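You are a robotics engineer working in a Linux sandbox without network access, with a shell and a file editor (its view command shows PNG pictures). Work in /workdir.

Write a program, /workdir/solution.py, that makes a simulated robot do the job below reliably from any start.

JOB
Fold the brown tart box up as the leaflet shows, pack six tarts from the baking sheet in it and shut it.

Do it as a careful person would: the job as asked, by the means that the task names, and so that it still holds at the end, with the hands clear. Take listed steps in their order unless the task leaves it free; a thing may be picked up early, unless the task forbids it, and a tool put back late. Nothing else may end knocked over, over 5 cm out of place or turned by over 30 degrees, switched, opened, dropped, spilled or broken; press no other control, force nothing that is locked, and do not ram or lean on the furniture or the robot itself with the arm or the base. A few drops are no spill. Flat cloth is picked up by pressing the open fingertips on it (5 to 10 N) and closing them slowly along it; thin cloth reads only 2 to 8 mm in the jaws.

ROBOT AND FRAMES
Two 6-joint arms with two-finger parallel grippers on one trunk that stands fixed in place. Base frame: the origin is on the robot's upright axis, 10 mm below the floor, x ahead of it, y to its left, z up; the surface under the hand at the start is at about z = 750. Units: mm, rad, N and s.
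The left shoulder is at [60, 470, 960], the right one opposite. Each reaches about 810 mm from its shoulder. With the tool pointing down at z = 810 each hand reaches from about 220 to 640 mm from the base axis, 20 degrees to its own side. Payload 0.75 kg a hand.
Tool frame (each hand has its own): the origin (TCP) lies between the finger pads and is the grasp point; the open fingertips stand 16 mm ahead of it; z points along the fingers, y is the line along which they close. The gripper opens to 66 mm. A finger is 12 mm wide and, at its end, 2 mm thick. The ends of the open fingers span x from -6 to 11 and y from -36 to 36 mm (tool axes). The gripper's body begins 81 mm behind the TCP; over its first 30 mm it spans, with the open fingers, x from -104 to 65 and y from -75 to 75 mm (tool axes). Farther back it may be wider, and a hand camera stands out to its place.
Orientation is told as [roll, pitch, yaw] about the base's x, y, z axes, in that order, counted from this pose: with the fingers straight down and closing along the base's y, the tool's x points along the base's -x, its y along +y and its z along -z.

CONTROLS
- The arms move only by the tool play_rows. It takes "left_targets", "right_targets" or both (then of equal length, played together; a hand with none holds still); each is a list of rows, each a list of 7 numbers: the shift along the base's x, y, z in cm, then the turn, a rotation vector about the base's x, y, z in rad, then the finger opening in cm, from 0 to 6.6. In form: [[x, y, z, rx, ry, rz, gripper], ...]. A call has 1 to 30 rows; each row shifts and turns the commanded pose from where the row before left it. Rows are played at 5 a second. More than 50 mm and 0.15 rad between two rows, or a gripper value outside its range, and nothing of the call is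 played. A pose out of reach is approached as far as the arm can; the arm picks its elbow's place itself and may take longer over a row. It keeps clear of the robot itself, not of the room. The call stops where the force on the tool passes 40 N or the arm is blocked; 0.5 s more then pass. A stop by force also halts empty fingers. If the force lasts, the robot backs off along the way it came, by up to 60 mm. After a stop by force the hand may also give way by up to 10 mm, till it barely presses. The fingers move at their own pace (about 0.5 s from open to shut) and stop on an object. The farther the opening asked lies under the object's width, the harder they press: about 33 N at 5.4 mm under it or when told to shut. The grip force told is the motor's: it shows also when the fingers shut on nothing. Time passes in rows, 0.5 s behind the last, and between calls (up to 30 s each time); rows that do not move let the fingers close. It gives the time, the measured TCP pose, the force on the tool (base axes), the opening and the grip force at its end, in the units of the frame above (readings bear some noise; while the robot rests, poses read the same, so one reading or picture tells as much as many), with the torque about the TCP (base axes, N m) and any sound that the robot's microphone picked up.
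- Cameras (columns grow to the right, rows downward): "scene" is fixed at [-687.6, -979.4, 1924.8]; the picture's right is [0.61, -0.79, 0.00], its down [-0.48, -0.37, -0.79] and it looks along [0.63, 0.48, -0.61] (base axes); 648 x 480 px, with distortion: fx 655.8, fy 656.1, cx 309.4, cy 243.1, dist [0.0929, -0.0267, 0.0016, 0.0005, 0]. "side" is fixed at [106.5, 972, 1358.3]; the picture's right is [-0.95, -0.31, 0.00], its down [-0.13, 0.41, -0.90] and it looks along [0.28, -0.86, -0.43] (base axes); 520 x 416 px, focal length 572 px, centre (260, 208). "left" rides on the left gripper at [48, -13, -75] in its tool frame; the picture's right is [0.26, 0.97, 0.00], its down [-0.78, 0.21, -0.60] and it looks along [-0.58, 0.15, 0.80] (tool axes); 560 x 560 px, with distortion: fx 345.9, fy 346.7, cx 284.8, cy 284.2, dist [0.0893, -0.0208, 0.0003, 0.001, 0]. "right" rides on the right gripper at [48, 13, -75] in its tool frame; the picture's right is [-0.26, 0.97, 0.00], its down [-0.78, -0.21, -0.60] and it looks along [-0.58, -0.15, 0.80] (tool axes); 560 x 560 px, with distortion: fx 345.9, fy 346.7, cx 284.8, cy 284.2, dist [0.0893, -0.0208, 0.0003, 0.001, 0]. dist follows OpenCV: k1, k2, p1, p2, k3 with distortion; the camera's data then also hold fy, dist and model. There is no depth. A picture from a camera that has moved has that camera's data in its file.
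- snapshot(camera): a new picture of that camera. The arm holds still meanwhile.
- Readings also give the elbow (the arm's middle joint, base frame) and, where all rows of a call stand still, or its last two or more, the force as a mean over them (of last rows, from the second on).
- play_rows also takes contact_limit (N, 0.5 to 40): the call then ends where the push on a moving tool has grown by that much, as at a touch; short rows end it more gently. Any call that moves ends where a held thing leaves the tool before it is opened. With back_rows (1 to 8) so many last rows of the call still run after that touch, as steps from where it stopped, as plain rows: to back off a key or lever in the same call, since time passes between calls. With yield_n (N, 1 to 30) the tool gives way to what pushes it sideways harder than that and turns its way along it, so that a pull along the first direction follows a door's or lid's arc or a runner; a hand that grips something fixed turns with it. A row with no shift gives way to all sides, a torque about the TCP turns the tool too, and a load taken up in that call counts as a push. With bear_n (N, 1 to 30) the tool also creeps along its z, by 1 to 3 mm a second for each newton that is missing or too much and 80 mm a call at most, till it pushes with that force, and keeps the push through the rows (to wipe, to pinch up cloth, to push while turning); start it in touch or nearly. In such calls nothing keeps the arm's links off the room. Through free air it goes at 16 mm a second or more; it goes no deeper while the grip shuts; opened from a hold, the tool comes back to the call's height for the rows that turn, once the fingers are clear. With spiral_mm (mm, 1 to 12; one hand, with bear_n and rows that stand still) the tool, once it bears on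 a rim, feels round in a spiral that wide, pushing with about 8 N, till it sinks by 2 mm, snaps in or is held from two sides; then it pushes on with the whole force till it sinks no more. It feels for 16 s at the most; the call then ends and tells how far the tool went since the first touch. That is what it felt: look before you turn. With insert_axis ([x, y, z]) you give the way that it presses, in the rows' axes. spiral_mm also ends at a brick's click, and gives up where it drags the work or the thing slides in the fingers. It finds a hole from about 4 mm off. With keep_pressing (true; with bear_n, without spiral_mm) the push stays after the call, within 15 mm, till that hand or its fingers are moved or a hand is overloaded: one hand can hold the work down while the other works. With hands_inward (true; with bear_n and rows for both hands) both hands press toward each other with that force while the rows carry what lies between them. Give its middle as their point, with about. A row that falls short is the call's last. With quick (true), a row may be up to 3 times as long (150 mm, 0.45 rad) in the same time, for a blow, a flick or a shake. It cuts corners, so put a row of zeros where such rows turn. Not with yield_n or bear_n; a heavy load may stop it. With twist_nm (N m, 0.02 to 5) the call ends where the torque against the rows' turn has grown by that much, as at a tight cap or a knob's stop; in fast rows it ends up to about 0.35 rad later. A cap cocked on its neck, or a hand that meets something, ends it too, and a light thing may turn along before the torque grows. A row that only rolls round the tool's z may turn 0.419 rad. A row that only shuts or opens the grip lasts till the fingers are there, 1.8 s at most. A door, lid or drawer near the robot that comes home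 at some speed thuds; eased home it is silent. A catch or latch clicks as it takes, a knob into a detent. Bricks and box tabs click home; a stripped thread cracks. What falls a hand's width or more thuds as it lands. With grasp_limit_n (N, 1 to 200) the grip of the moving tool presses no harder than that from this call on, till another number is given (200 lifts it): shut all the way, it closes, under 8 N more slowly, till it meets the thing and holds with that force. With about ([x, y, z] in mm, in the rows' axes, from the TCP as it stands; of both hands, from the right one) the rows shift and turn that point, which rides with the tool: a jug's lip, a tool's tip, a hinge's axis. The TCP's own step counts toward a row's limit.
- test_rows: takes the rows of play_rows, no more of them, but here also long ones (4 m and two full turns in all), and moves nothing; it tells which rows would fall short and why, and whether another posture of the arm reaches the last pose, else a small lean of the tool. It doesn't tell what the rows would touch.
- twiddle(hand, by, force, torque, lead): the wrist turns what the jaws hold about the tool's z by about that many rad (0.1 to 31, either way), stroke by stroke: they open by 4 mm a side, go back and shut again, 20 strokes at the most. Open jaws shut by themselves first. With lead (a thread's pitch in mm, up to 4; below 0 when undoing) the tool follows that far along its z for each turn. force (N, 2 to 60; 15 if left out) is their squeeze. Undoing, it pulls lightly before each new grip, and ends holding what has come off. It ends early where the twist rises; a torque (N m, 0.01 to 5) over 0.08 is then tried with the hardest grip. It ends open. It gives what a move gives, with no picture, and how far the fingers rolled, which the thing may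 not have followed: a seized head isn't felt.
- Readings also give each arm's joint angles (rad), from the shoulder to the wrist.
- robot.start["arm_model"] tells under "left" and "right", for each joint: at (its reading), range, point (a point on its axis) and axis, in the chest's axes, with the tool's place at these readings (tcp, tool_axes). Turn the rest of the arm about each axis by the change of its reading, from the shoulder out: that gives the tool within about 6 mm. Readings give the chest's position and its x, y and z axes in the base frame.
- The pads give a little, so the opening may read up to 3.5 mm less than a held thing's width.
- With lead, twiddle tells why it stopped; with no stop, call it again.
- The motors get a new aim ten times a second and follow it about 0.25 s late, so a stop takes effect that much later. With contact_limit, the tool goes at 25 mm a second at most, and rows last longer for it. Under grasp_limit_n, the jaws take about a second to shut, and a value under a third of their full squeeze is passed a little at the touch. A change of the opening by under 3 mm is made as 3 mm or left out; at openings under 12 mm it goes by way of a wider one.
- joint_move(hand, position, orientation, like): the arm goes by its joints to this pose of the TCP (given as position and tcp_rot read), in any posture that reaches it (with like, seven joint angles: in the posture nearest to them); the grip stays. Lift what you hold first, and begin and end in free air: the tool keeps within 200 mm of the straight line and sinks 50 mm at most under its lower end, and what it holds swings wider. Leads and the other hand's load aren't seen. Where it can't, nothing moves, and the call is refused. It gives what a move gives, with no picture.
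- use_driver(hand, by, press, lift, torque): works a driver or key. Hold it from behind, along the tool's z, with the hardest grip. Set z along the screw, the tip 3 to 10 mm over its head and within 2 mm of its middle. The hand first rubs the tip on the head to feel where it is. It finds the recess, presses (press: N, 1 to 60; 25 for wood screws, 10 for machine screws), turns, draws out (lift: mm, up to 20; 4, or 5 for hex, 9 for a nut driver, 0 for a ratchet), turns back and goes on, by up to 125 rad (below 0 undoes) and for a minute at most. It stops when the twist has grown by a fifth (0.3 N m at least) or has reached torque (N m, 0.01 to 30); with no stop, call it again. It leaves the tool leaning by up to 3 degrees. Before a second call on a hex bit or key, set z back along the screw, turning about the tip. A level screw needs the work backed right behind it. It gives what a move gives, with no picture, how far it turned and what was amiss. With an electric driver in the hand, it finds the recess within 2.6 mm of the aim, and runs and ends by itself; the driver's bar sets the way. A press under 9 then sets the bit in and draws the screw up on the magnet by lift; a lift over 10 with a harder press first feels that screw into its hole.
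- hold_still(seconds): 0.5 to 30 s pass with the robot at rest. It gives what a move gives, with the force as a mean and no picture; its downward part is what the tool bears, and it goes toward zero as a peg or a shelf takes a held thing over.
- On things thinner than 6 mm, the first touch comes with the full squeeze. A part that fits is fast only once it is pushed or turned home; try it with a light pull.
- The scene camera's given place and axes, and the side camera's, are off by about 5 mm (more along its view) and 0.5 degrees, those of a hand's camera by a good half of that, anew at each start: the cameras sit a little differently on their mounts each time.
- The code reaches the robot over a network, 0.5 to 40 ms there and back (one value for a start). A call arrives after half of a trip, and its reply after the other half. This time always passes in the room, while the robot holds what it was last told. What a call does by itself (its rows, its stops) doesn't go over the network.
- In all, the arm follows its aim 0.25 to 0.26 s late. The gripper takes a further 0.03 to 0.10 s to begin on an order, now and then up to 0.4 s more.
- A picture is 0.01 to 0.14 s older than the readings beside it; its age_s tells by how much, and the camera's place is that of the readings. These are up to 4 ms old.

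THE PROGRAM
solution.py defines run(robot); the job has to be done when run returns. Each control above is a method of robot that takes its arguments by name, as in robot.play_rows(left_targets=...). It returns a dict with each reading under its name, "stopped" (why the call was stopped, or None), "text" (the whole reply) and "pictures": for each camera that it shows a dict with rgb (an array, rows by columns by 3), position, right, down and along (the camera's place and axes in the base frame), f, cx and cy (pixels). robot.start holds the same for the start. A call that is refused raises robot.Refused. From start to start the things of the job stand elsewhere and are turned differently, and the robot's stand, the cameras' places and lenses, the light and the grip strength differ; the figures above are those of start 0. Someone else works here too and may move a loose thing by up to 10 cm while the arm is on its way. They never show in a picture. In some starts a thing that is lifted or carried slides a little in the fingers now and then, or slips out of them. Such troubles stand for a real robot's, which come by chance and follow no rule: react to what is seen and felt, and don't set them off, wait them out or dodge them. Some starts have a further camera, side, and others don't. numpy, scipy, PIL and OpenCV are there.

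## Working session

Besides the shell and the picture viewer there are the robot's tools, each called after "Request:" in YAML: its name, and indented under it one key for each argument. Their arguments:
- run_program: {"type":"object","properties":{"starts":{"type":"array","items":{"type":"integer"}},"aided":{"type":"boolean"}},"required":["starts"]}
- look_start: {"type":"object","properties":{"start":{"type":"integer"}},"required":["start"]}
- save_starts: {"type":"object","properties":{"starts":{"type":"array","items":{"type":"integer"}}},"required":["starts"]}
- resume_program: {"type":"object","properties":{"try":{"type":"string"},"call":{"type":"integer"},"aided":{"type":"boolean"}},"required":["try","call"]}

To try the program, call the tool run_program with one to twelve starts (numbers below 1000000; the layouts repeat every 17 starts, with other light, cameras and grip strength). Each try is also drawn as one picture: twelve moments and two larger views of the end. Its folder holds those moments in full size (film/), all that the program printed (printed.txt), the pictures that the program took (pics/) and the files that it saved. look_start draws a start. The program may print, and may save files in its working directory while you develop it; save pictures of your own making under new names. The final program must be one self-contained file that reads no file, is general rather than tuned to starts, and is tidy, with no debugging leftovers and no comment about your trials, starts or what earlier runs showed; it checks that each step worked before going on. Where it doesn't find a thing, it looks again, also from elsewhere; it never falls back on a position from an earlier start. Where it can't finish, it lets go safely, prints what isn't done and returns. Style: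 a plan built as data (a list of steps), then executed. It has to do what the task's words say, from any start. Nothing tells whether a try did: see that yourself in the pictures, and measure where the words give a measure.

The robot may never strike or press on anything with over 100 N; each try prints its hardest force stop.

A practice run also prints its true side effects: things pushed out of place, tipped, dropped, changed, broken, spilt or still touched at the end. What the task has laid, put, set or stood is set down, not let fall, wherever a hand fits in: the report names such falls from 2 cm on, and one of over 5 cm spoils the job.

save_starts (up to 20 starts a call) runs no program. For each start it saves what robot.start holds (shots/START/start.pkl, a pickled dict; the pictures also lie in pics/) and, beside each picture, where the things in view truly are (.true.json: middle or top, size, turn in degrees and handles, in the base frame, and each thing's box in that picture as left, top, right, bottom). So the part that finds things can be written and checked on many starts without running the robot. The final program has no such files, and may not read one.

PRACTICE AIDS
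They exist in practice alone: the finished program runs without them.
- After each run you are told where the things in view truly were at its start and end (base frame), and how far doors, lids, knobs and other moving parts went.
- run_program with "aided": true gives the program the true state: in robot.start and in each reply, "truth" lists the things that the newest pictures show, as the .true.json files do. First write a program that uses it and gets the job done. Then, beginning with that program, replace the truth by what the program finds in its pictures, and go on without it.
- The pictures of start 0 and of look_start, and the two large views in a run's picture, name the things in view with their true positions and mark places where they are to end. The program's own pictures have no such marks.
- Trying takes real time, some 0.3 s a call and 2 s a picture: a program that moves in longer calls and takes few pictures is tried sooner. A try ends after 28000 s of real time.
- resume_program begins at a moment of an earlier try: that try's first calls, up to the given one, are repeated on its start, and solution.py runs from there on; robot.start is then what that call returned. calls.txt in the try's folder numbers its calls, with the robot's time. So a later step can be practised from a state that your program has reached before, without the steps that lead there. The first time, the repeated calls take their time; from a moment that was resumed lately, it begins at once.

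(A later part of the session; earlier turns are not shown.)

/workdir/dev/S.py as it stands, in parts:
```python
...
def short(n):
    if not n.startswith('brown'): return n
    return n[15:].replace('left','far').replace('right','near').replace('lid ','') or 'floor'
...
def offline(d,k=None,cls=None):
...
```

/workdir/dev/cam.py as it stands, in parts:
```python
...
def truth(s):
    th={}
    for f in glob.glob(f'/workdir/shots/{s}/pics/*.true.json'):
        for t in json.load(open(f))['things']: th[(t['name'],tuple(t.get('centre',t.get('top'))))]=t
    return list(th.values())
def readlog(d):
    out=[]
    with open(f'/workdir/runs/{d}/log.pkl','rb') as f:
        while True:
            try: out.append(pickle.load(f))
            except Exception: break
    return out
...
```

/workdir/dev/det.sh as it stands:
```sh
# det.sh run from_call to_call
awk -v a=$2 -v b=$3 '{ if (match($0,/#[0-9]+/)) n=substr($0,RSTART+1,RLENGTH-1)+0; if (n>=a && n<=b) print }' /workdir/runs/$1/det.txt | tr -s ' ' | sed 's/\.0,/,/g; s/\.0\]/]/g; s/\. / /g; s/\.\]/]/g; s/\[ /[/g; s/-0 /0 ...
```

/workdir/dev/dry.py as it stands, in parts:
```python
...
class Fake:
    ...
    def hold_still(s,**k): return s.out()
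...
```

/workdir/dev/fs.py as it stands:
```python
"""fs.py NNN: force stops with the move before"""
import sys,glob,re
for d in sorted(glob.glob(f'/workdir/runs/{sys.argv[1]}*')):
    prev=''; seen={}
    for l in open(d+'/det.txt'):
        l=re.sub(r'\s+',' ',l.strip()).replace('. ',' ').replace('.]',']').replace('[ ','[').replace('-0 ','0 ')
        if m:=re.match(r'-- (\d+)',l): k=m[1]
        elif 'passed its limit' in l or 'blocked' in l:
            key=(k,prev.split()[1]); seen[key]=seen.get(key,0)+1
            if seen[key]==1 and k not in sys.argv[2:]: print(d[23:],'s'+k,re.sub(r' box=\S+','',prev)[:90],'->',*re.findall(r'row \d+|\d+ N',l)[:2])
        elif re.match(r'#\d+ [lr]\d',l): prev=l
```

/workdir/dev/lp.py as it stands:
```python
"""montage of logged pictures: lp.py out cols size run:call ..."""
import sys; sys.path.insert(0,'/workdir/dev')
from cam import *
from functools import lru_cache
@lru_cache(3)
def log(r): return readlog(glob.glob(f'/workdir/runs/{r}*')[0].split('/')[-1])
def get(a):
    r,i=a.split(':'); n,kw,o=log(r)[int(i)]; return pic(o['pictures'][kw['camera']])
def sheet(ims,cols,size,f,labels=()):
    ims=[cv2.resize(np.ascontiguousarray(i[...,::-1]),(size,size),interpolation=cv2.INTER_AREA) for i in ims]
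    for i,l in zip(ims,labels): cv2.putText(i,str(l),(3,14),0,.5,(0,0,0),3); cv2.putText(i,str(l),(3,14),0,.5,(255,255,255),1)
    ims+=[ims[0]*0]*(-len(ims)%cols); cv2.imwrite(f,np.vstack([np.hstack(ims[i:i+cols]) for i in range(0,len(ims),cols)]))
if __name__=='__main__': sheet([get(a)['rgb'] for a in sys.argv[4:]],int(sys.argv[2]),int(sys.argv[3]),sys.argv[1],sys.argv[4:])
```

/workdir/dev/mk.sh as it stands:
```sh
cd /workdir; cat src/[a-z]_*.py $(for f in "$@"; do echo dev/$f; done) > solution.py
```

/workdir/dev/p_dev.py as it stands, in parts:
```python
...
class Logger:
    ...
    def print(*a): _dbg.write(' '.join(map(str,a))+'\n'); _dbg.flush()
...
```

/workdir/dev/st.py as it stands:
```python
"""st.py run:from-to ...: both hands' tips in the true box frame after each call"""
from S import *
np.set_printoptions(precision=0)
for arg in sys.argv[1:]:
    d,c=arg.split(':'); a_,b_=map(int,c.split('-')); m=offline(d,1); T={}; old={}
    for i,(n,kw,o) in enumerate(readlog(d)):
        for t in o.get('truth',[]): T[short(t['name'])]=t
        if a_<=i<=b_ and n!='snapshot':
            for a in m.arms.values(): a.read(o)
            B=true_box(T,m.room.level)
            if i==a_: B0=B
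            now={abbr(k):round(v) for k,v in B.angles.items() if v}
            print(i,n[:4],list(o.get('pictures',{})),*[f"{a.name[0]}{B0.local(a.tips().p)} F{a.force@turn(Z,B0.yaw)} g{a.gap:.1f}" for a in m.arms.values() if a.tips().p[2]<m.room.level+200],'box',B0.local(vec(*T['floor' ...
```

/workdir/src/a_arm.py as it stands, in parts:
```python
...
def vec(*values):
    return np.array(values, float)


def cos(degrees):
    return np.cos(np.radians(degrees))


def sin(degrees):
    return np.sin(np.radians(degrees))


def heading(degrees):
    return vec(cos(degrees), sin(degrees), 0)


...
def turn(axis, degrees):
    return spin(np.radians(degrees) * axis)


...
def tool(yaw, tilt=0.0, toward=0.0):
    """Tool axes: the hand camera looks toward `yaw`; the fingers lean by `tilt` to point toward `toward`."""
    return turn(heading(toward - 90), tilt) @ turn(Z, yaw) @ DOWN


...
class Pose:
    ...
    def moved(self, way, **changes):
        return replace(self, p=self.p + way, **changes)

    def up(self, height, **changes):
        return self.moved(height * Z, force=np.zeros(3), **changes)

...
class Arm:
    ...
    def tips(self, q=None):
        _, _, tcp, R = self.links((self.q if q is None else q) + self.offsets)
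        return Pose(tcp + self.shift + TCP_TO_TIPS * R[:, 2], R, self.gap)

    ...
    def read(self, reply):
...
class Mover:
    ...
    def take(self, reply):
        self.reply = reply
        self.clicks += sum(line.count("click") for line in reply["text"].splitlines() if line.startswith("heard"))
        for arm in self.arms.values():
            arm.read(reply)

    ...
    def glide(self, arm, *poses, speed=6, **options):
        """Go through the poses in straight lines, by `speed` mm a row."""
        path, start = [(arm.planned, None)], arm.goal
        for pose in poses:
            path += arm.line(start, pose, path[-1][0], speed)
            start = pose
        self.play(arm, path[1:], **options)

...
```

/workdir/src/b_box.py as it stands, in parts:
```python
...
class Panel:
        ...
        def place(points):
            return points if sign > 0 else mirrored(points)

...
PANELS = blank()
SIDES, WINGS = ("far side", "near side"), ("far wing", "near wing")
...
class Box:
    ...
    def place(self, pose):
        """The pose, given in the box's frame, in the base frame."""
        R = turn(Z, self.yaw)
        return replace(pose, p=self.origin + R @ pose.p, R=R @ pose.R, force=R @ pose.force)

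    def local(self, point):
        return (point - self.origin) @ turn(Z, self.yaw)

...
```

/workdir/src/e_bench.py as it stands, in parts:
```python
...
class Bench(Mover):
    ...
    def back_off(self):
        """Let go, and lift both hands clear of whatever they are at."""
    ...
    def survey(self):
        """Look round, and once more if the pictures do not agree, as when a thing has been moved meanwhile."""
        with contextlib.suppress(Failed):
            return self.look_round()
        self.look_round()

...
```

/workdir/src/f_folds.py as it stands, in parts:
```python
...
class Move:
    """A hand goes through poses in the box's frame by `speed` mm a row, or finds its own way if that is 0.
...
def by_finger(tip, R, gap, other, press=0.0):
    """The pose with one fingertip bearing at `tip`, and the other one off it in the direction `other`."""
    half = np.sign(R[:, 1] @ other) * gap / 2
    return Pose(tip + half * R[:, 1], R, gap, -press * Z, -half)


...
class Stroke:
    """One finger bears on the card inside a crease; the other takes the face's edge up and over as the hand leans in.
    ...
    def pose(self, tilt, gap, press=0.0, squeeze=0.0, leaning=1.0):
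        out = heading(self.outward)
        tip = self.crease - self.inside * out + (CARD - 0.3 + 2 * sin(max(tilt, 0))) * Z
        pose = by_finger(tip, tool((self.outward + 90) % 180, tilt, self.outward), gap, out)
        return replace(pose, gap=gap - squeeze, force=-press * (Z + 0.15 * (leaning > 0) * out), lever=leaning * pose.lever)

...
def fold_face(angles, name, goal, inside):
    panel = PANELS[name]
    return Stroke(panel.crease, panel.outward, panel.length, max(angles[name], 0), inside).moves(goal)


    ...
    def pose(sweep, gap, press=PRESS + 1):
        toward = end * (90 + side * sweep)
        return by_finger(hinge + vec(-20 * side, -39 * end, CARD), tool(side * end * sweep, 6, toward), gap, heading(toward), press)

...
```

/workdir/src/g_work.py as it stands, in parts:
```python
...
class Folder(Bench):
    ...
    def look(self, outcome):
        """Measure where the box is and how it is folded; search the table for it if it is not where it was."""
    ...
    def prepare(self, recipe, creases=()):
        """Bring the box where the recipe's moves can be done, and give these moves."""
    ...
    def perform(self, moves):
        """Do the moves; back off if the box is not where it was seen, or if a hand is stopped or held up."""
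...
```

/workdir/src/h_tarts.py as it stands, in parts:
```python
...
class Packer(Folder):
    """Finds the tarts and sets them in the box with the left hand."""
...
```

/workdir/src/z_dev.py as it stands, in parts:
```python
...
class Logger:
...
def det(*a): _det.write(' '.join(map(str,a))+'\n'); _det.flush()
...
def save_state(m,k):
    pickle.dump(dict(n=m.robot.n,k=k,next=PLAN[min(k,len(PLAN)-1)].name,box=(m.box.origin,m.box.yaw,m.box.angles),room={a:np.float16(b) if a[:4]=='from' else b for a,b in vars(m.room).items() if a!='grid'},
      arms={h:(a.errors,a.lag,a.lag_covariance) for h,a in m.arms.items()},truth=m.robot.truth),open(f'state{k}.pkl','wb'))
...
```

```bash
cd /workdir
cat > dev/e15.py <<'E'

def run(robot):
    L=Logger(robot); m=Packer(L); m.survey(); save_state(m,1); a=m.right
    def tipz(S):
        t=a.tips(); o=turn(Z,m.box.yaw)@heading(S.outward); s=np.sign(t.R[:,1]@o)*a.gap/2*t.R[:,1]
        c=vec(*PANELS[name].crease,0)
        return [vec((m.box.local(p)-c)@heading(S.outward),m.box.local(p)[2]) for p in (t.p-s,t.p+s)]
    def go(tag,poses,speed=15,sq=13):
        if poses: m.glide(a,*[m.box.place(p) for p in poses],speed=speed,grasp_limit_n=sq)
        else: m.take(L.hold_still(seconds=1.5))
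        i,o=tipz(S)
        if tag: det(f"{tag} in {i[0]:.1f} {i[1]:.1f} out {o[0]:.1f} {o[1]:.1f} Fz {a.force[2]:.0f} g {a.gap:.1f} {a.grip:.0f} a {L.truth.get(name,{}).get('now',-9)}")
        return i,o
    for name in ('far side','near side'):
        for sq in (9,13):
            try:
                m.prepare(lambda an:fold_face(an,name,174,57))
                P=PANELS[name]; S=Stroke(P.crease,P.outward,P.length,0,57); S.inside=65.5-S.length; gap=65.5; out=heading(S.outward)
                edge=by_finger(S.crease+S.length*out+0.5*Z,tool((S.outward+90)%180,-6,S.outward),gap,-out)
                before,after=edge.moved(11*out),edge.moved(-5*out)
                det('==',name,sq)
                m.perform([Move('right',[before.up(75)],glance={}),Move('right',[before.up(7)],10)])
                i,o=go('touch',[before,replace(before,force=-8*Z)],3); dz=o[1]
                go('',[before.up(dz+3)],3); i,o=go('hover',[before.up(dz+1)],1)
                go('nudge',[after.up(dz+1)],2)
                S.crease=S.crease-4.5*out+dz*Z
                go('p18',[S.pose(-4.5,gap,18,leaning=0.3)],4); i,o=go('p25',[S.pose(-4.5,gap,25,leaning=0.3)],4); z0=o[1]
                for k in range(14):
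                    t,sh=-4.5+0.5*k,min(1,0.3+0.15*k)
                    i,o=go(f't{t}',[S.pose(t,gap,25,leaning=sh)]); z0=min(z0,o[1])
                    if o[1]>z0+0.45: break
                go('close',[S.pose(t,gap,25,12,sh)]*2,sq=sq); go('wait',[])
                for d in (3,6,9):
                    go(f'+{d}',[S.pose(t+d,gap,25,12,1)],sq=sq)
                go('wait',[]); go('wait',[])
                go('',[S.pose(0,66,4),S.pose(0,66).up(10),S.pose(0,66).up(75)],10)
                m.look({})
            except (Stopped,Failed) as e: det('!!',e); m.back_off(); m.look({})
E
sh dev/mk.sh e15.py && python3 -c "import solution"
```

```text
(no output)
```

Request:
run_program:
  starts: [21,22]
  aided: true

```text
start 21: the program ran to its end; ended at 290 s after 178 calls; force stops 0; side effects: none; picture: runs/070_start21/film.png
truly, at the start (base frame, mm): brown tart box middle [330.0, -244.0, 735.0], turned 155.0 degrees; tart middle [431.0, 163.0, 749.0], turned 138.0 degrees; brown tart box inside top [330.0, -245.0, 737.0], turned 155.0 degrees; tart middle [353.0, 201.0, 749.0], turned 175.0 degrees; tart middle [398.0, 93.0, 749.0], turned -148.0 degrees; tart middle [319.0, 131.0, 749.0], turned -111.0 degrees; tart middle [465.0, 233.0, 749.0], turned 64.0 degrees; tart middle [386.0, 271.0, 749.0], turned 101.0 degrees; brown tart box inner wall middle [399.0, -94.0, 735.0], turned to -0.0 degrees (shut 90.0, open 0.0); brown tart box wall top middle [387.0, -120.0, 735.0], turned to -0.0 degrees (shut 90.0, open 0.0); brown tart box front wall middle [375.0, -146.0, 735.0], turned to -0.0 degrees (shut 90.0, open 0.0); brown tart box left front ear middle [495.0, -201.0, 735.0], turned to -0.0 degrees (shut 90.0, open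 0.0); brown tart box right front ear middle [255.0, -91.0, 735.0], turned to -0.0 degrees (shut 90.0, open 0.0); brown tart box left side middle [451.0, -299.0, 735.0], turned to 0.0 degrees (shut 90.0, open 0.0); baking sheet middle [392.0, 182.0, 739.0], turned 154.0 degrees; brown tart box right side middle [210.0, -189.0, 735.0], turned to 0.0 degrees (shut 90.0, open 0.0)
truly, at the end (base frame, mm): brown tart box middle [352.0, -164.0, 735.0], turned 160.0 degrees; tart middle [431.0, 163.0, 749.0], turned 138.0 degrees; brown tart box inside top [352.0, -166.0, 737.0], turned 160.0 degrees; tart middle [353.0, 201.0, 749.0], turned 175.0 degrees; tart middle [398.0, 93.0, 749.0], turned -148.0 degrees; tart middle [319.0, 131.0, 749.0], turned -111.0 degrees; tart middle [465.0, 233.0, 749.0], turned 64.0 degrees; tart middle [386.0, 271.0, 749.0], turned 101.0 degrees; brown tart box front wall middle [389.0, -64.0, 735.0], turned to 0.0 degrees (shut 90.0, open 0.0); brown tart box back wall middle [316.0, -265.0, 735.0], turned to -0.0 degrees (shut 90.0, open 0.0); brown tart box left side middle [477.0, -210.0, 735.0], turned to 0.0 degrees (shut 90.0, open 0.0); brown tart box wall top middle [399.0, -36.0, 735.0], turned to 0.0 degrees (shut 90.0, open 0.0); brown tart box right side middle [228.0, -119.0, 735.0], turned to 0.0 degrees (shut 90.0, open 0.0); brown tart box inner wall middle [409.0, -10.0, 735.0], turned to 0.0 degrees (shut 90.0, open 0.0); brown tart box left front ear middle [513.0, -109.0, 735.0], turned to 0.2 degrees (shut 90.0, open 0.0); brown tart box right front ear middle [265.0, -18.0, 735.0], turned to 0.0 degrees (shut 90.0, open 0.0)
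truly, parts that move: brown tart box inner wall turns from 90 (shut) to 0 (open) degrees: -0 at the start, -0 to -0 on the way, 0 at the end; brown tart box wall top turns from 90 (shut) to 0 (open) degrees: -0 at the start, -0 to -0 on the way, 0 at the end; brown tart box front wall turns from 90 (shut) to 0 (open) degrees: -0 at the start, -0 to -0 on the way, 0 at the end; brown tart box left front ear turns from 90 (shut) to 0 (open) degrees: -0 at the start, -0 to 0.2 on the way, 0.2 at the end; brown tart box right front ear turns from 90 (shut) to 0 (open) degrees: -0 at the start, -0 to -0 on the way, 0 at the end; brown tart box left side turns from 90 (shut) to 0 (open) degrees: 0 at the start, -0.1 to 10.5 on the way, 0 at the end; brown tart box right side turns from 90 (shut) to 0 (open) degrees: 0 at the start, 0 to 0 on the way, 0 at the end; brown tart box right back ear turns from 90 (shut) to 0 (open) degrees: 0 at the start, 0 to 0 on the way, 0 at the end

start 22: the program ran to its end; ended at 429 s after 238 calls; force stops 0; side effects: none; picture: runs/070_start22/film.png
truly, at the start (base frame, mm): brown tart box middle [398.0, -130.0, 742.0], turned -178.0 degrees; tart middle [464.0, 312.0, 754.0], turned 78.0 degrees; brown tart box inside top [398.0, -132.0, 743.0], turned -178.0 degrees; tart middle [568.0, 271.0, 754.0], turned 41.0 degrees; tart middle [594.0, 202.0, 754.0], turned -33.0 degrees; tart middle [543.0, 341.0, 754.0], turned 115.0 degrees; tart middle [515.0, 173.0, 754.0], turned -70.0 degrees; tart middle [489.0, 243.0, 754.0], turned 4.0 degrees; brown tart box front wall middle [395.0, -23.0, 742.0], turned to -0.0 degrees (shut 90.0, open 0.0); brown tart box wall top middle [394.0, 6.0, 742.0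], turned to -0.0 degrees (shut 90.0, open 0.0); brown tart box inner wall middle [393.0, 34.0, 742.0], turned to -0.0 degrees (shut 90.0, open 0.0); brown tart box right front ear middle [263.0, -27.0, 742.0], turned to -0.0 degrees (shut 90.0, open 0.0); brown tart box right side middle [266.0, -135.0, 742.0], turned to 0.0 degrees (shut 90.0, open 0.0); brown tart box left front ear middle [527.0, -19.0, 742.0], turned to -0.0 degrees (shut 90.0, open 0.0); brown tart box left side middle [530.0, -126.0, 742.0], turned to 0.0 degrees (shut 90.0, open 0.0); brown tart box back wall middle [401.0, -238.0, 742.0], turned to -0.0 degrees (shut 90.0, open 0.0)
truly, at the end (base frame, mm): brown tart box middle [436.0, -144.0, 742.0], turned -178.0 degrees; tart middle [464.0, 312.0, 754.0], turned 78.0 degrees; brown tart box inside top [436.0, -146.0, 743.0], turned -178.0 degrees; tart middle [568.0, 271.0, 754.0], turned 41.0 degrees; tart middle [594.0, 202.0, 754.0], turned -33.0 degrees; tart middle [543.0, 341.0, 754.0], turned 115.0 degrees; tart middle [515.0, 173.0, 754.0], turned -70.0 degrees; tart middle [489.0, 243.0, 754.0], turned 4.0 degrees; brown tart box front wall middle [433.0, -37.0, 742.0], turned to 0.0 degrees (shut 90.0, open 0.0); brown tart box back wall middle [439.0, -251.0, 742.0], turned to -0.0 degrees (shut 90.0, open 0.0); brown tart box right side middle [304.0, -148.0, 742.0], turned to 0.0 degrees (shut 90.0, open 0.0); brown tart box wall top middle [432.0, -8.0, 742.0], turned to 0.0 degrees (shut 90.0, open 0.0); brown tart box left side middle [568.0, -140.0, 742.0], turned to 0.1 degrees (shut 90.0, open 0.0); brown tart box inner wall middle [432.0, 20.0, 742.0], turned to 0.0 degrees (shut 90.0, open 0.0); brown tart box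 right front ear middle [301.0, -40.0, 742.0], turned to 0.0 degrees (shut 90.0, open 0.0); brown tart box left front ear middle [565.0, -33.0, 742.0], turned to 0.0 degrees (shut 90.0, open 0.0)
truly, parts that move: brown tart box front wall turns from 90 (shut) to 0 (open) degrees: -0 at the start, -0 to -0 on the way, 0 at the end; brown tart box wall top turns from 90 (shut) to 0 (open) degrees: -0 at the start, -0 to -0 on the way, 0 at the end; brown tart box inner wall turns from 90 (shut) to 0 (open) degrees: -0 at the start, -0 to -0 on the way, 0 at the end; brown tart box right front ear turns from 90 (shut) to 0 (open) degrees: -0 at the start, -0 to -0 on the way, 0 at the end; brown tart box right side turns from 90 (shut) to 0 (open) degrees: 0 at the start, 0 to 10.9 on the way, 0 at the end; brown tart box left front ear turns from 90 (shut) to 0 (open) degrees: -0 at the start, -0 to -0 on the way, 0 at the end; brown tart box left side turns from 90 (shut) to 0 (open) degrees: 0 at the start, 0 to 11.1 on the way, 0.1 at the end; brown tart box back wall turns from 90 (shut) to 0 (open) degrees: -0 at the start, -0 to -0 on the way, -0 at the end
```

```bash
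cd /workdir && grep -v "look\|glance\|place" runs/070_start22/det.txt | cut -c1-80; echo; grep -v "look\|glance\|place\|^t-\|hover\|p18" runs/070_start21/det.txt | cut -c1-80 | tail -24
```

```text
survey [ 397.6 -129.   740.2] 1.9 [14, 11] [5.2 5.5 5.6 6.2]
   #92 r0 [ -1. -61.  73.] e [-1. -1.  0.] F [-7. -6.  2.] g 66/66 0 box=(398,-1
   #95 r1 [ -1. -60.   5.] e [-1. -0. -1.] F [2. 1. 3.] g 66/66 0 
   #96 r2 [ -1. -60.   3.] e [-1.  0. -0.] F [ 1.  0. 15.] g 66/66 0 
   #97 r3 [-35. -85.   3.] e [ 4.  1. -0.] F [10.  6.  7.] g 66/66 0 box=(370,-1
   #98 r4 [-39. -86.  73.] e [-0.  0.  0.] F [ 0. -0. -6.] g 66/66 0 box=(368,-1
== far side 9
   #106 r0 [137.  -2.  79.] e [ 1. -2.  0.] F [-13.  -7.  -0.] g 66/66 0 
   #109 r1 [135.  -3.   8.] e [-1. -3. -3.] F [-1. -1.  2.] g 66/66 0 
touch in -2.8 7.0 out 62.2 0.2 Fz 16 g 65.4 0 a 0.0
hover in -4.6 7.9 out 60.4 0.7 Fz 6 g 65.4 0 a 0.0
nudge in -19.1 7.8 out 46.7 0.7 Fz -4 g 66.1 0 a -0.0
p18 in -18.7 4.6 out 46.6 0.1 Fz 18 g 65.4 0 a -0.0
p25 in -18.6 4.0 out 46.6 -0.1 Fz 26 g 65.4 0 a -0.0
t-4.5 in -18.6 4.0 out 46.6 -0.1 Fz 25 g 65.4 0 a -0.0
t-4.0 in -18.7 3.7 out 46.6 -0.1 Fz 25 g 65.4 0 a -0.0
t-3.5 in -18.5 3.4 out 46.8 0.2 Fz 24 g 65.4 0 a -0.0
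t-3.0 in -18.6 2.9 out 46.7 0.4 Fz 24 g 65.4 0 a 0.0
close in -18.7 3.1 out 46.2 0.5 Fz 26 g 65.0 7 a -0.0
wait in -18.7 3.1 out 46.2 0.5 Fz 25 g 65.0 7 a -0.0
+3 in -18.9 2.9 out 46.1 3.2 Fz 25 g 65.0 8 a 3.2
+6 in -18.8 3.1 out 45.7 6.5 Fz 25 g 64.6 7 a 6.9
+9 in -19.1 3.2 out 45.2 9.7 Fz 25 g 64.6 7 a 10.4
wait in -19.1 3.3 out 45.2 9.8 Fz 24 g 64.6 7 a 10.4
wait in -19.1 3.2 out 45.2 9.8 Fz 25 g 64.6 7 a 10.4
== far side 13
   #134 r0 [137.   1.  79.] e [ 1.  1. -0.] F [-6. -3.  2.] g 66/66 0 
   #137 r1 [135.  -3.   8.] e [-1. -3. -3.] F [2. 1. 3.] g 66/66 0 
touch in -3.7 6.6 out 61.0 0.1 Fz 16 g 65.0 0 a 0.7
hover in -5.2 7.7 out 59.8 0.6 Fz 5 g 65.4 0 a 0.7
nudge in -19.2 7.4 out 46.5 0.5 Fz -5 g 66.1 0 a 0.6
p18 in -18.9 4.5 out 46.7 0.2 Fz 19 g 65.7 0 a 0.6
p25 in -18.9 4.2 out 46.7 0.1 Fz 25 g 65.7 0 a 0.6
t-4.5 in -19.2 4.3 out 46.8 0.2 Fz 24 g 66.1 0 a 0.6
t-4.0 in -18.9 4.0 out 46.7 0.2 Fz 23 g 65.7 0 a 0.6
t-3.5 in -18.4 3.1 out 46.9 0.1 Fz 27 g 65.4 0 a 0.6
t-3.0 in -18.5 2.8 out 46.8 0.0 Fz 26 g 65.4 0 a 0.6
t-2.5 in -18.5 2.9 out 47.2 0.8 Fz 28 g 65.7 0 a 0.6
close in -18.6 2.6 out 46.0 0.7 Fz 28 g 64.6 12 a 1.0
wait in -18.6 2.6 out 46.0 0.7 Fz 28 g 64.6 13 a 1.0
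+3 in -18.7 3.0 out 45.8 3.8 Fz 25 g 64.6 12 a 4.0
+6 in -18.6 3.1 out 45.5 7.0 Fz 25 g 64.2 12 a 7.5
+9 in -18.7 3.2 out 45.1 10.2 Fz 23 g 64.2 11 a 11.1
wait in -18.8 3.2 out 45.0 10.2 Fz 23 g 64.2 11 a 11.1
wait in -18.9 3.2 out 44.9 10.2 Fz 23 g 64.2 11 a 11.1
   #164 r0 [ -1. -61.  72.] e [-1. -1. -1.] F [2. 1. 3.] g 66/66 0 
   #167 r1 [ -3. -61.   6.] e [-3. -1. -0.] F [2. 2. 4.] g 66/66 0 
   #168 r2 [ -2. -61.   3.] e [-2. -1. -0.] F [-4. -2. 16.] g 66/66 0 
   #169 r3 [ 69. -53.   3.] e [-13.  10.  -0.] F [-14.  -4.  19.] g 66/66 0 box=
   #170 r4 [ 82. -65.  74.] e [-1. -2.  1.] F [ 0.  1. -6.] g 66/66 0 box=(432,-
== near side 9
   #178 r0 [-138.   39.   79.] e [-2. -1. -0.] F [ 7.  9. -4.] g 66/66 0 
   #181 r1 [-139.   39.   10.] e [-3. -1. -1.] F [1. 1. 3.] g 66/66 0 
touch in -0.6 7.1 out 64.7 -0.0 Fz 14 g 65.7 0 a 0.1
hover in 0.3 7.5 out 66.0 0.7 Fz 3 g 66.1 0 a 0.1
nudge in -13.5 6.8 out 52.3 0.2 Fz 3 g 66.1 0 a 0.1
p18 in -13.9 5.0 out 52.0 -0.2 Fz 25 g 66.1 0 a 0.1
p25 in -14.0 4.8 out 51.9 -0.2 Fz 30 g 66.1 0 a 0.1
t-4.5 in -13.9 4.6 out 52.0 -0.3 Fz 30 g 66.1 0 a 0.1
t-4.0 in -14.1 4.3 out 51.8 -0.2 Fz 28 g 66.1 0 a 0.1
t-3.5 in -13.9 3.5 out 52.1 -0.3 Fz 25 g 66.1 0 a 0.1
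t-3.0 in -14.0 2.9 out 52.0 -0.1 Fz 25 g 66.1 0 a 0.1
t-2.5 in -14.2 2.7 out 51.1 -0.1 Fz 27 g 65.4 0 a 0.1
t-2.0 in -14.3 2.6 out 51.1 0.2 Fz 26 g 65.4 0 a 0.2
close in -14.2 2.6 out 50.8 0.4 Fz 26 g 65.0 7 a 0.4
wait in -14.3 2.5 out 50.7 0.3 Fz 24 g 65.0 8 a 0.4
+3 in -14.3 3.0 out 50.7 3.8 Fz 24 g 65.0 7 a 3.9
+6 in -14.5 2.7 out 50.0 6.5 Fz 26 g 64.6 8 a 7.3
+9 in -14.4 2.9 out 49.4 9.9 Fz 25 g 64.2 7 a 10.9
wait in -14.4 2.9 out 49.4 9.9 Fz 26 g 64.2 7 a 10.9
wait in -14.5 2.9 out 49.3 9.9 Fz 25 g 64.2 8 a 10.9
== near side 13
   #209 r0 [-137.   39.   77.] e [-1. -1. -2.] F [ 6.  8. -3.] g 66/66 0 
   #212 r1 [-138.   39.   10.] e [-2. -1. -1.] F [1. 1. 3.] g 66/66 0 
touch in -1.7 7.1 out 64.0 -0.1 Fz 17 g 66.1 0 a 0.6
hover in -0.7 6.9 out 65.0 -0.0 Fz 4 g 66.1 0 a 0.6
nudge in -8.1 6.4 out 57.7 0.1 Fz 8 g 66.1 0 a 0.6
p18 in -8.7 4.0 out 57.2 -0.6 Fz 29 g 66.1 0 a 0.6
p25 in -9.0 4.1 out 56.9 -0.3 Fz 30 g 66.1 0 a 0.6
t-4.5 in -9.0 4.1 out 56.9 -0.3 Fz 29 g 66.1 0 a 0.6
t-4.0 in -9.0 4.0 out 57.0 -0.2 Fz 27 g 66.1 1 a 0.6
t-3.5 in -9.0 3.1 out 57.0 -0.3 Fz 26 g 66.1 0 a 0.6
t-3.0 in -9.1 2.6 out 56.9 -0.3 Fz 24 g 66.1 0 a 0.6
t-2.5 in -9.3 2.7 out 55.2 0.2 Fz 25 g 64.6 0 a 0.6
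close in -9.5 2.8 out 50.5 0.5 Fz 23 g 60.0 12 a 0.9
wait in -9.5 2.8 out 50.5 0.5 Fz 22 g 60.0 12 a 0.9
+3 in -9.6 2.7 out 50.1 2.9 Fz 24 g 59.7 12 a 3.7
+6 in -9.5 3.0 out 50.1 6.2 Fz 23 g 59.7 12 a 7.2
+9 in -9.9 2.9 out 49.5 8.9 Fz 26 g 59.7 11 a 10.4
wait in -10.0 2.9 out 49.4 8.9 Fz 25 g 59.7 11 a 10.4
wait in -10.0 2.9 out 49.4 8.9 Fz 26 g 59.7 11 a 10.4

+9 in -19.7 2.8 out 44.3 10.1 Fz 24 g 64.4 9 a 10.3
wait in -19.8 2.6 out 44.2 10.0 Fz 24 g 64.4 8 a 10.5
wait in -19.9 2.6 out 44.1 10.0 Fz 24 g 64.4 9 a 10.5
== far side 13
   #120 r0 [135.  -1.  80.] e [-1. -1.  1.] F [0. 1. 3.] g 66/66 0 
   #123 r1 [136.   0.  11.] e [-0.  0.  0.] F [1. 0. 3.] g 66/66 0 
touch in -3.1 6.8 out 61.8 -0.0 Fz 14 g 65.2 0 a 0.6
nudge in -17.3 9.7 out 48.3 3.2 Fz -5 g 65.9 0 a 0.4
p25 in -16.8 6.8 out 48.3 2.8 Fz 30 g 65.2 0 a -0.1
t0.0 in -17.7 2.5 out 48.1 3.2 Fz 26 g 65.9 0 a 0.0
close in -17.4 2.5 out 38.0 2.7 Fz 28 g 55.4 6 a -0.0
wait in -17.4 2.5 out 38.0 2.7 Fz 27 g 55.4 6 a -0.0
+3 in -17.5 2.6 out 36.0 5.1 Fz 26 g 53.6 0 a 0.0
+6 in -17.4 2.5 out 35.3 7.5 Fz 23 g 52.9 0 a 0.0
+9 in -17.4 2.6 out 34.7 9.8 Fz 23 g 52.6 0 a 0.0
wait in -17.5 2.7 out 34.6 10.0 Fz 23 g 52.6 0 a 0.0
wait in -17.5 2.7 out 34.6 10.0 Fz 23 g 52.6 0 a 0.0
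   #154 r0 [59.  1. 73.] e [-1.  1. -0.] F [1. 1. 4.] g 66/66 0 
   #157 r1 [60.  1.  6.] e [0. 1. 0.] F [0. 1. 3.] g 66/66 0 
   #158 r2 [60.  0.  2.] e [ 0.  0. -1.] F [ 0. -1. 16.] g 66/66 0 
   #159 r3 [56. 95.  2.] e [ 6. -5. -1.] F [ -3. -12.  16.] g 64/66 0 box=(352,-
   #160 r4 [ 47. 101.  74.] e [-3.  1.  1.] F [ 1.  1. -5.] g 66/66 0 box=(352,-
!! there is no room for the hands
!! there is no room for the hands
```

```bash
cd /workdir && sh dev/det.sh 069_start24 473 492 | cut -c1-120; echo; sh dev/det.sh 069_start26 505 519 | cut -c1-120; echo;  sh dev/det.sh 069_start23 573 588 | cut -c1-120
```

```text
#474 look [403 -298] 1 538/561 off [3 2] 0 NFE=-45(-44)
 #475 r0 [-115 49 117] e [1 -4 0] F [6 4 -2] g 66/66 0 
 glance [0.2 -0.3] 0.1 102/105 off [3 1] -0
 #478 r1 [-114 51 13] e [2 -2 1] F [2 1 4] g 66/66 0 
 #479 r2 [-114 51 6] e [2 -2 -1] F [2 1 20] g 66/66 0 
 #480 r3 [-106 60 6] e [4 -3 -1] F [-3 -4 17] g 66/66 0 NFE=-30
 #481 r4 [-94 66 5] e [3 -5 -1] F [-4 -8 26] g 66/66 0 NFE=7 NS=104
 #482 r5 [-84 68 5] e [3 0 -1] F [-1 -2 22] g 63/58 8 box=(391,-319,-14)
 #483 r6 [-80 59 5] e [2 -2 -1] F [6 4 18] g 48/44 9 NFE=9 FFE=77 NS=101 NBE=-43 box=(359,-353,-36)
 #484 r7 [-73 50 4] e [6 -2 0] F [8 4 16] g 33/30 14 NFE=28 NS=94 NBE=29 box=(325,-370,-60)
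 #485 r8 [-77 44 4] e [3 -1 0] F [9 5 16] g 24/18 24 NFE=68 NS=90 NBE=70 box=(283,-373,-78)
 #486 r9 [-76 40 4] e [8 -1 1] F [13 6 13] g 28/6 24 NFE=104 NS=85 NBE=72 box=(282,-374,-77)
 #488 r11 [-84 67 97] e [3 -1 1] F [0 1 -5] g 58/58 0 NFE=58 NS=86 NBE=59 box=(295,-376,-75)

 #505 r0 [-116 53 115] e [0 0 -1] F [7 5 -2] g 66/66 0 
 glance [-0.6 -0.5] -0.2 111/115 off [-4 0] -0
 #508 r1 [-115 55 12] e [1 2 0] F [1 1 3] g 66/66 0 
 #509 r2 [-115 54 9] e [1 1 2] F [3 1 29] g 65/66 0 
 #510 r3 [-106 63 9] e [3 0 2] F [-5 -5 25] g 66/66 0 NFE=-28
 #511 r4 [-94 69 9] e [3 -1 2] F [-8 -11 28] g 66/66 0 NS=102 NFE=8 box=(435,-238,3)
 #512 r5 [-83 72 9] e [4 4 3] F [3 0 24] g 59/58 3 FFE=79 NS=100 NFE=11 box=(424,-261,-14)
 #513 r6 [-78 63 8] e [3 3 3] F [4 1 20] g 47/44 7 NS=96 NFE=18 box=(399,-291,-33)
 #514 r7 [-76 55 7] e [3 2 3] F [6 4 20] g 34/30 9 NS=90 NFE=75 box=(379,-302,-44)
 #515 r8 [-77 50 7] e [3 5 3] F [10 6 18] g 23/18 13 NS=85 NBE=-28 NFE=102 box=(361,-311,-51)
 #516 r9 [-76 42 6] e [8 1 3] F [6 3 17] g 10/6 12 NS=80 NBE=-30 NFE=126 box=(364,-311,-49)
 #518 r11 [-86 69 97] e [0 1 1] F [1 1 -6] g 58/58 0 NS=81 NBE=-31 NFE=72 box=(365,-314,-48)

#573 look [391 -286] 0 556/570 off [4 -1] -1 NFE=-43(-42)
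 #574 r0 [-115 54 115] e [1 1 -1] F [6 6 -2] g 66/66 0 
 glance [-0.2 0.2] -0.0 126/128 off [4 -1] -1
 #577 r1 [-115 54 10] e [1 1 -3] F [2 1 3] g 66/66 0 
 #578 r2 [-115 54 6] e [1 1 0] F [3 0 27] g 66/66 0 
 #579 r3 [-107 63 6] e [3 0 0] F [-5 -6 26] g 66/66 0 NFE=-30
 #580 r4 [-95 69 6] e [1 -1 0] F [-7 -10 26] g 66/66 0 NS=101 NFE=9
 #581 r5 [-82 72 6] e [4 4 0] F [3 1 25] g 59/58 3 NS=98 NFE=14 box=(380,-305,-14)
 #582 r6 [-78 63 5] e [3 3 0] F [6 6 18] g 43/44 0 NS=92 NFE=57 box=(361,-325,-27)
 #583 r7 [-75 55 5] e [3 3 0] F [7 4 21] g 32/30 6 NS=87 NFE=114 box=(360,-326,-27)
 #584 r8 [-77 45 4] e [2 -1 0] F [3 -1 21] g 18/18 1 c1=1 c4=-1 NS=78 NFE=134 box=(362,-324,-26,1)
#585 TEXT stopped in row 5 (right hand): the held thing left the tool; the commanded pose is now the measured one
 #586 r9 [-80 40 3] e [3 -1 0] F [9 6 15] g 6/6 0 c4=0 NS=79 box=(357,-326,-25)
 #588 r11 [-87 67 96] e [-1 -1 0] F [0 0 -6] g 58/58 0 FFE=75 c1=0 NS=83 NFE=76 box=(354,-329,-24)
```

```bash
cd /workdir && python3 dev/fs.py 069 1 2 3 7 10 | cut -c1-110; cd dev; python3 st.py 069_start18:119-124 069_start23:200-204 069_start26:876-878| tr -s ' ' | sed 's/\. / /g; s/\.\]/]/g; s/\[ /[/g'; grep -h "^#123 TEXT\|^#1136 TEXT" ../runs/069_start18/dbg.txt; grep -n "^123\b\|^ *123 " ../runs/069_start18/calls.txt | cut -c1-600;  grep -n "^1136\b\|^ *1136 " ../runs/069_start21/calls.txt | cut -c1-600
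```

```text
18 s14 #717 r11 [63 79 49] e [1 6 8] F [2 5 18] g 32/32 1 c1=90 c2=31 c3=92 FFE=91 FS=83 NFE=90 -> row 14 40 N
20 s14 #984 r10 [13 76 25] e [1 0 1] F [-1 -2 15] g 56/58 0 c2=56 -> row 16 40 N
21 s14 #1135 r9 [10 76 22] e [-2 -2 -2] F [0 -7 16] g 55/55 0 c3=69 c2=31 FS=81 -> row 10 49 N
23 s14 #1007 r14 [60 77 50] e [-2 4 9] F [1 3 17] g 32/32 0 FFE=89 c2=31 c3=87 FS=82 c4=-1 -> row 10 40 N
26 s14 #876 r3 [2 103 4] e [2 5 3] F [6 9 17] g 62/62 1 -> row 4 40 N
26 s14 #936 r11 [62 77 58] e [0 4 17] F [-3 -1 24] g 33/32 3 c2=33 c3=65 FFE=104 FS=82 NS=82 NFE= -> row 15 40
27 s14 #935 r11 [63 74 44] e [1 1 3] F [1 0 8] g 32/32 0 c1=86 c2=55 c3=72 FS=85 -> row 11 40 N
27 s14 #997 r14 [61 78 54] e [-1 5 12] F [7 11 6] g 32/32 1 c1=82 c2=59 c3=52 -> row 14 40 N
27 s14 #1058 r13 [62 77 53] e [0 4 12] F [8 12 6] g 32/32 0 c2=59 c3=52 FS=85 -> row 14 40 N
119 play [] r[127 0 21] F[-0 1 -0] g47.4 box [0 0 -0] 0 FS=21
120 play [] r[124 0 19] F[8 2 19] g44.7 box [-2 -0 -0] 0
121 hold [] r[124 0 19] F[6 1 19] g44.7 box [-2 -0 -0] 0
122 play [] r[129 2 26] F[-7 -8 18] g64.2 box [-4 -1 -0] 0
123 play [] r[132 6 19] F[1 0 1] g65.7 box [-5 3 -0] 0 FS=16
124 play [] r[106 5 187] F[0 1 -6] g65.7 box [-6 3 -0] 0
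200 play [] r[129 -2 19] F[6 2 19] g45.2 box [0 0 -0] 0 FS=17
201 hold [] r[129 -1 19] F[5 2 20] g45.2 box [0 0 -0] 0
202 play [] r[134 0 25] F[-4 -6 11] g64.4 box [-1 -1 -0] 0
203 play [] r[140 4 17] F[-2 -0 6] g65.5 box [-1 2 -0] 0 FS=13
204 play [] r[119 4 190] F[-0 -0 -6] g65.9 box [-2 2 -0] 0
876 play [] r[1 103 4] F[6 10 17] g62.1 box [0 0 1] 0 c1=25 c2=34 c3=56 FS=88 FFE=80 FBE=84 NS=86 NFE=76 NBE=82
877 play [] r[1 103 4] F[1 1 1] g59.3 box [0 0 1] 0
878 play [] r[-2 103 184] F[3 1 -5] g66.0 box [0 0 1] 0
#123 TEXT stopped in row 9 (right hand): the force on the tool passed its limit at 40 N (the readings are from after the stop); the commande
123:123 241.5 s play_rows
1136:1136 2247.1 s play_rows
```

```bash
cd /workdir/dev && cat > t10.py <<'E'
from S import *
import re
for s in (17,18,20,22,24,25,27,28):
    d=f'069_start{s}'; m=offline(d,1); L=readlog(d); a=m.right; k=0; T={}; o_=[]
    ang={}
    for i,(n,kw,o) in enumerate(L[:700]):
        for t in o.get('truth',[]): T[short(t['name'])]=t.get('now')
        ang[i]=dict(T)
    for l in open(f'../runs/{d}/det.txt'):
        if g:=re.match(r'-- (\d+)',l): k=int(g[1]); o_.append('|') if k<3 else 0
        if k in(1,2) and (g:=re.match(r' +#(\d+) r\d+ \[(.*?)\] e \[(.*?)\]',l)):
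            i=int(g[1]); nm=SIDES[k-1]; tr=ang[i].get(nm) or 0
            if tr>132:
                a.read(L[i][2]); t=a.tips(); p=np.array(g[2].split(),float); tilt=np.degrees(np.arcsin(abs(t.R[2,1])))
                x=abs(p[0])+a.gap/2*cos(tilt)-106.4; z=p[2]+a.gap/2*sin(tilt)-1.5
                o_.append(f'{tr:.0f}/{np.degrees(np.arctan2(z,x)):.0f}')
    print(s,*o_)
E
python3 t10.py
```

```text
17 | | 136/139 141/143 144/146 144/147 | 134/131 139/137 146/148 151/156
18 | | 132/146 138/136 145/144 150/149 | 133/131 139/138 147/151 158/159
20 | | 136/134 142/142 147/146 149/147 | 136/133 140/136 138/135 145/142 150/152
22 | | 135/138 137/142 141/144 |
24 | | 135/135 138/140 142/142 | 135/158 138/160 135/135 141/141 150/151 161/162 163/164
25 | | 132/139 138/145 141/151 | 136/136 141/144 144/149
27 | | 135/136 136/144 141/148 144/151 | 137/134 136/151 140/153 138/133 145/142 149/152
28 | | 133/138 134/145 138/151 139/143 146/149 152/158 157/163 | 138/136 144/143 147/148
```

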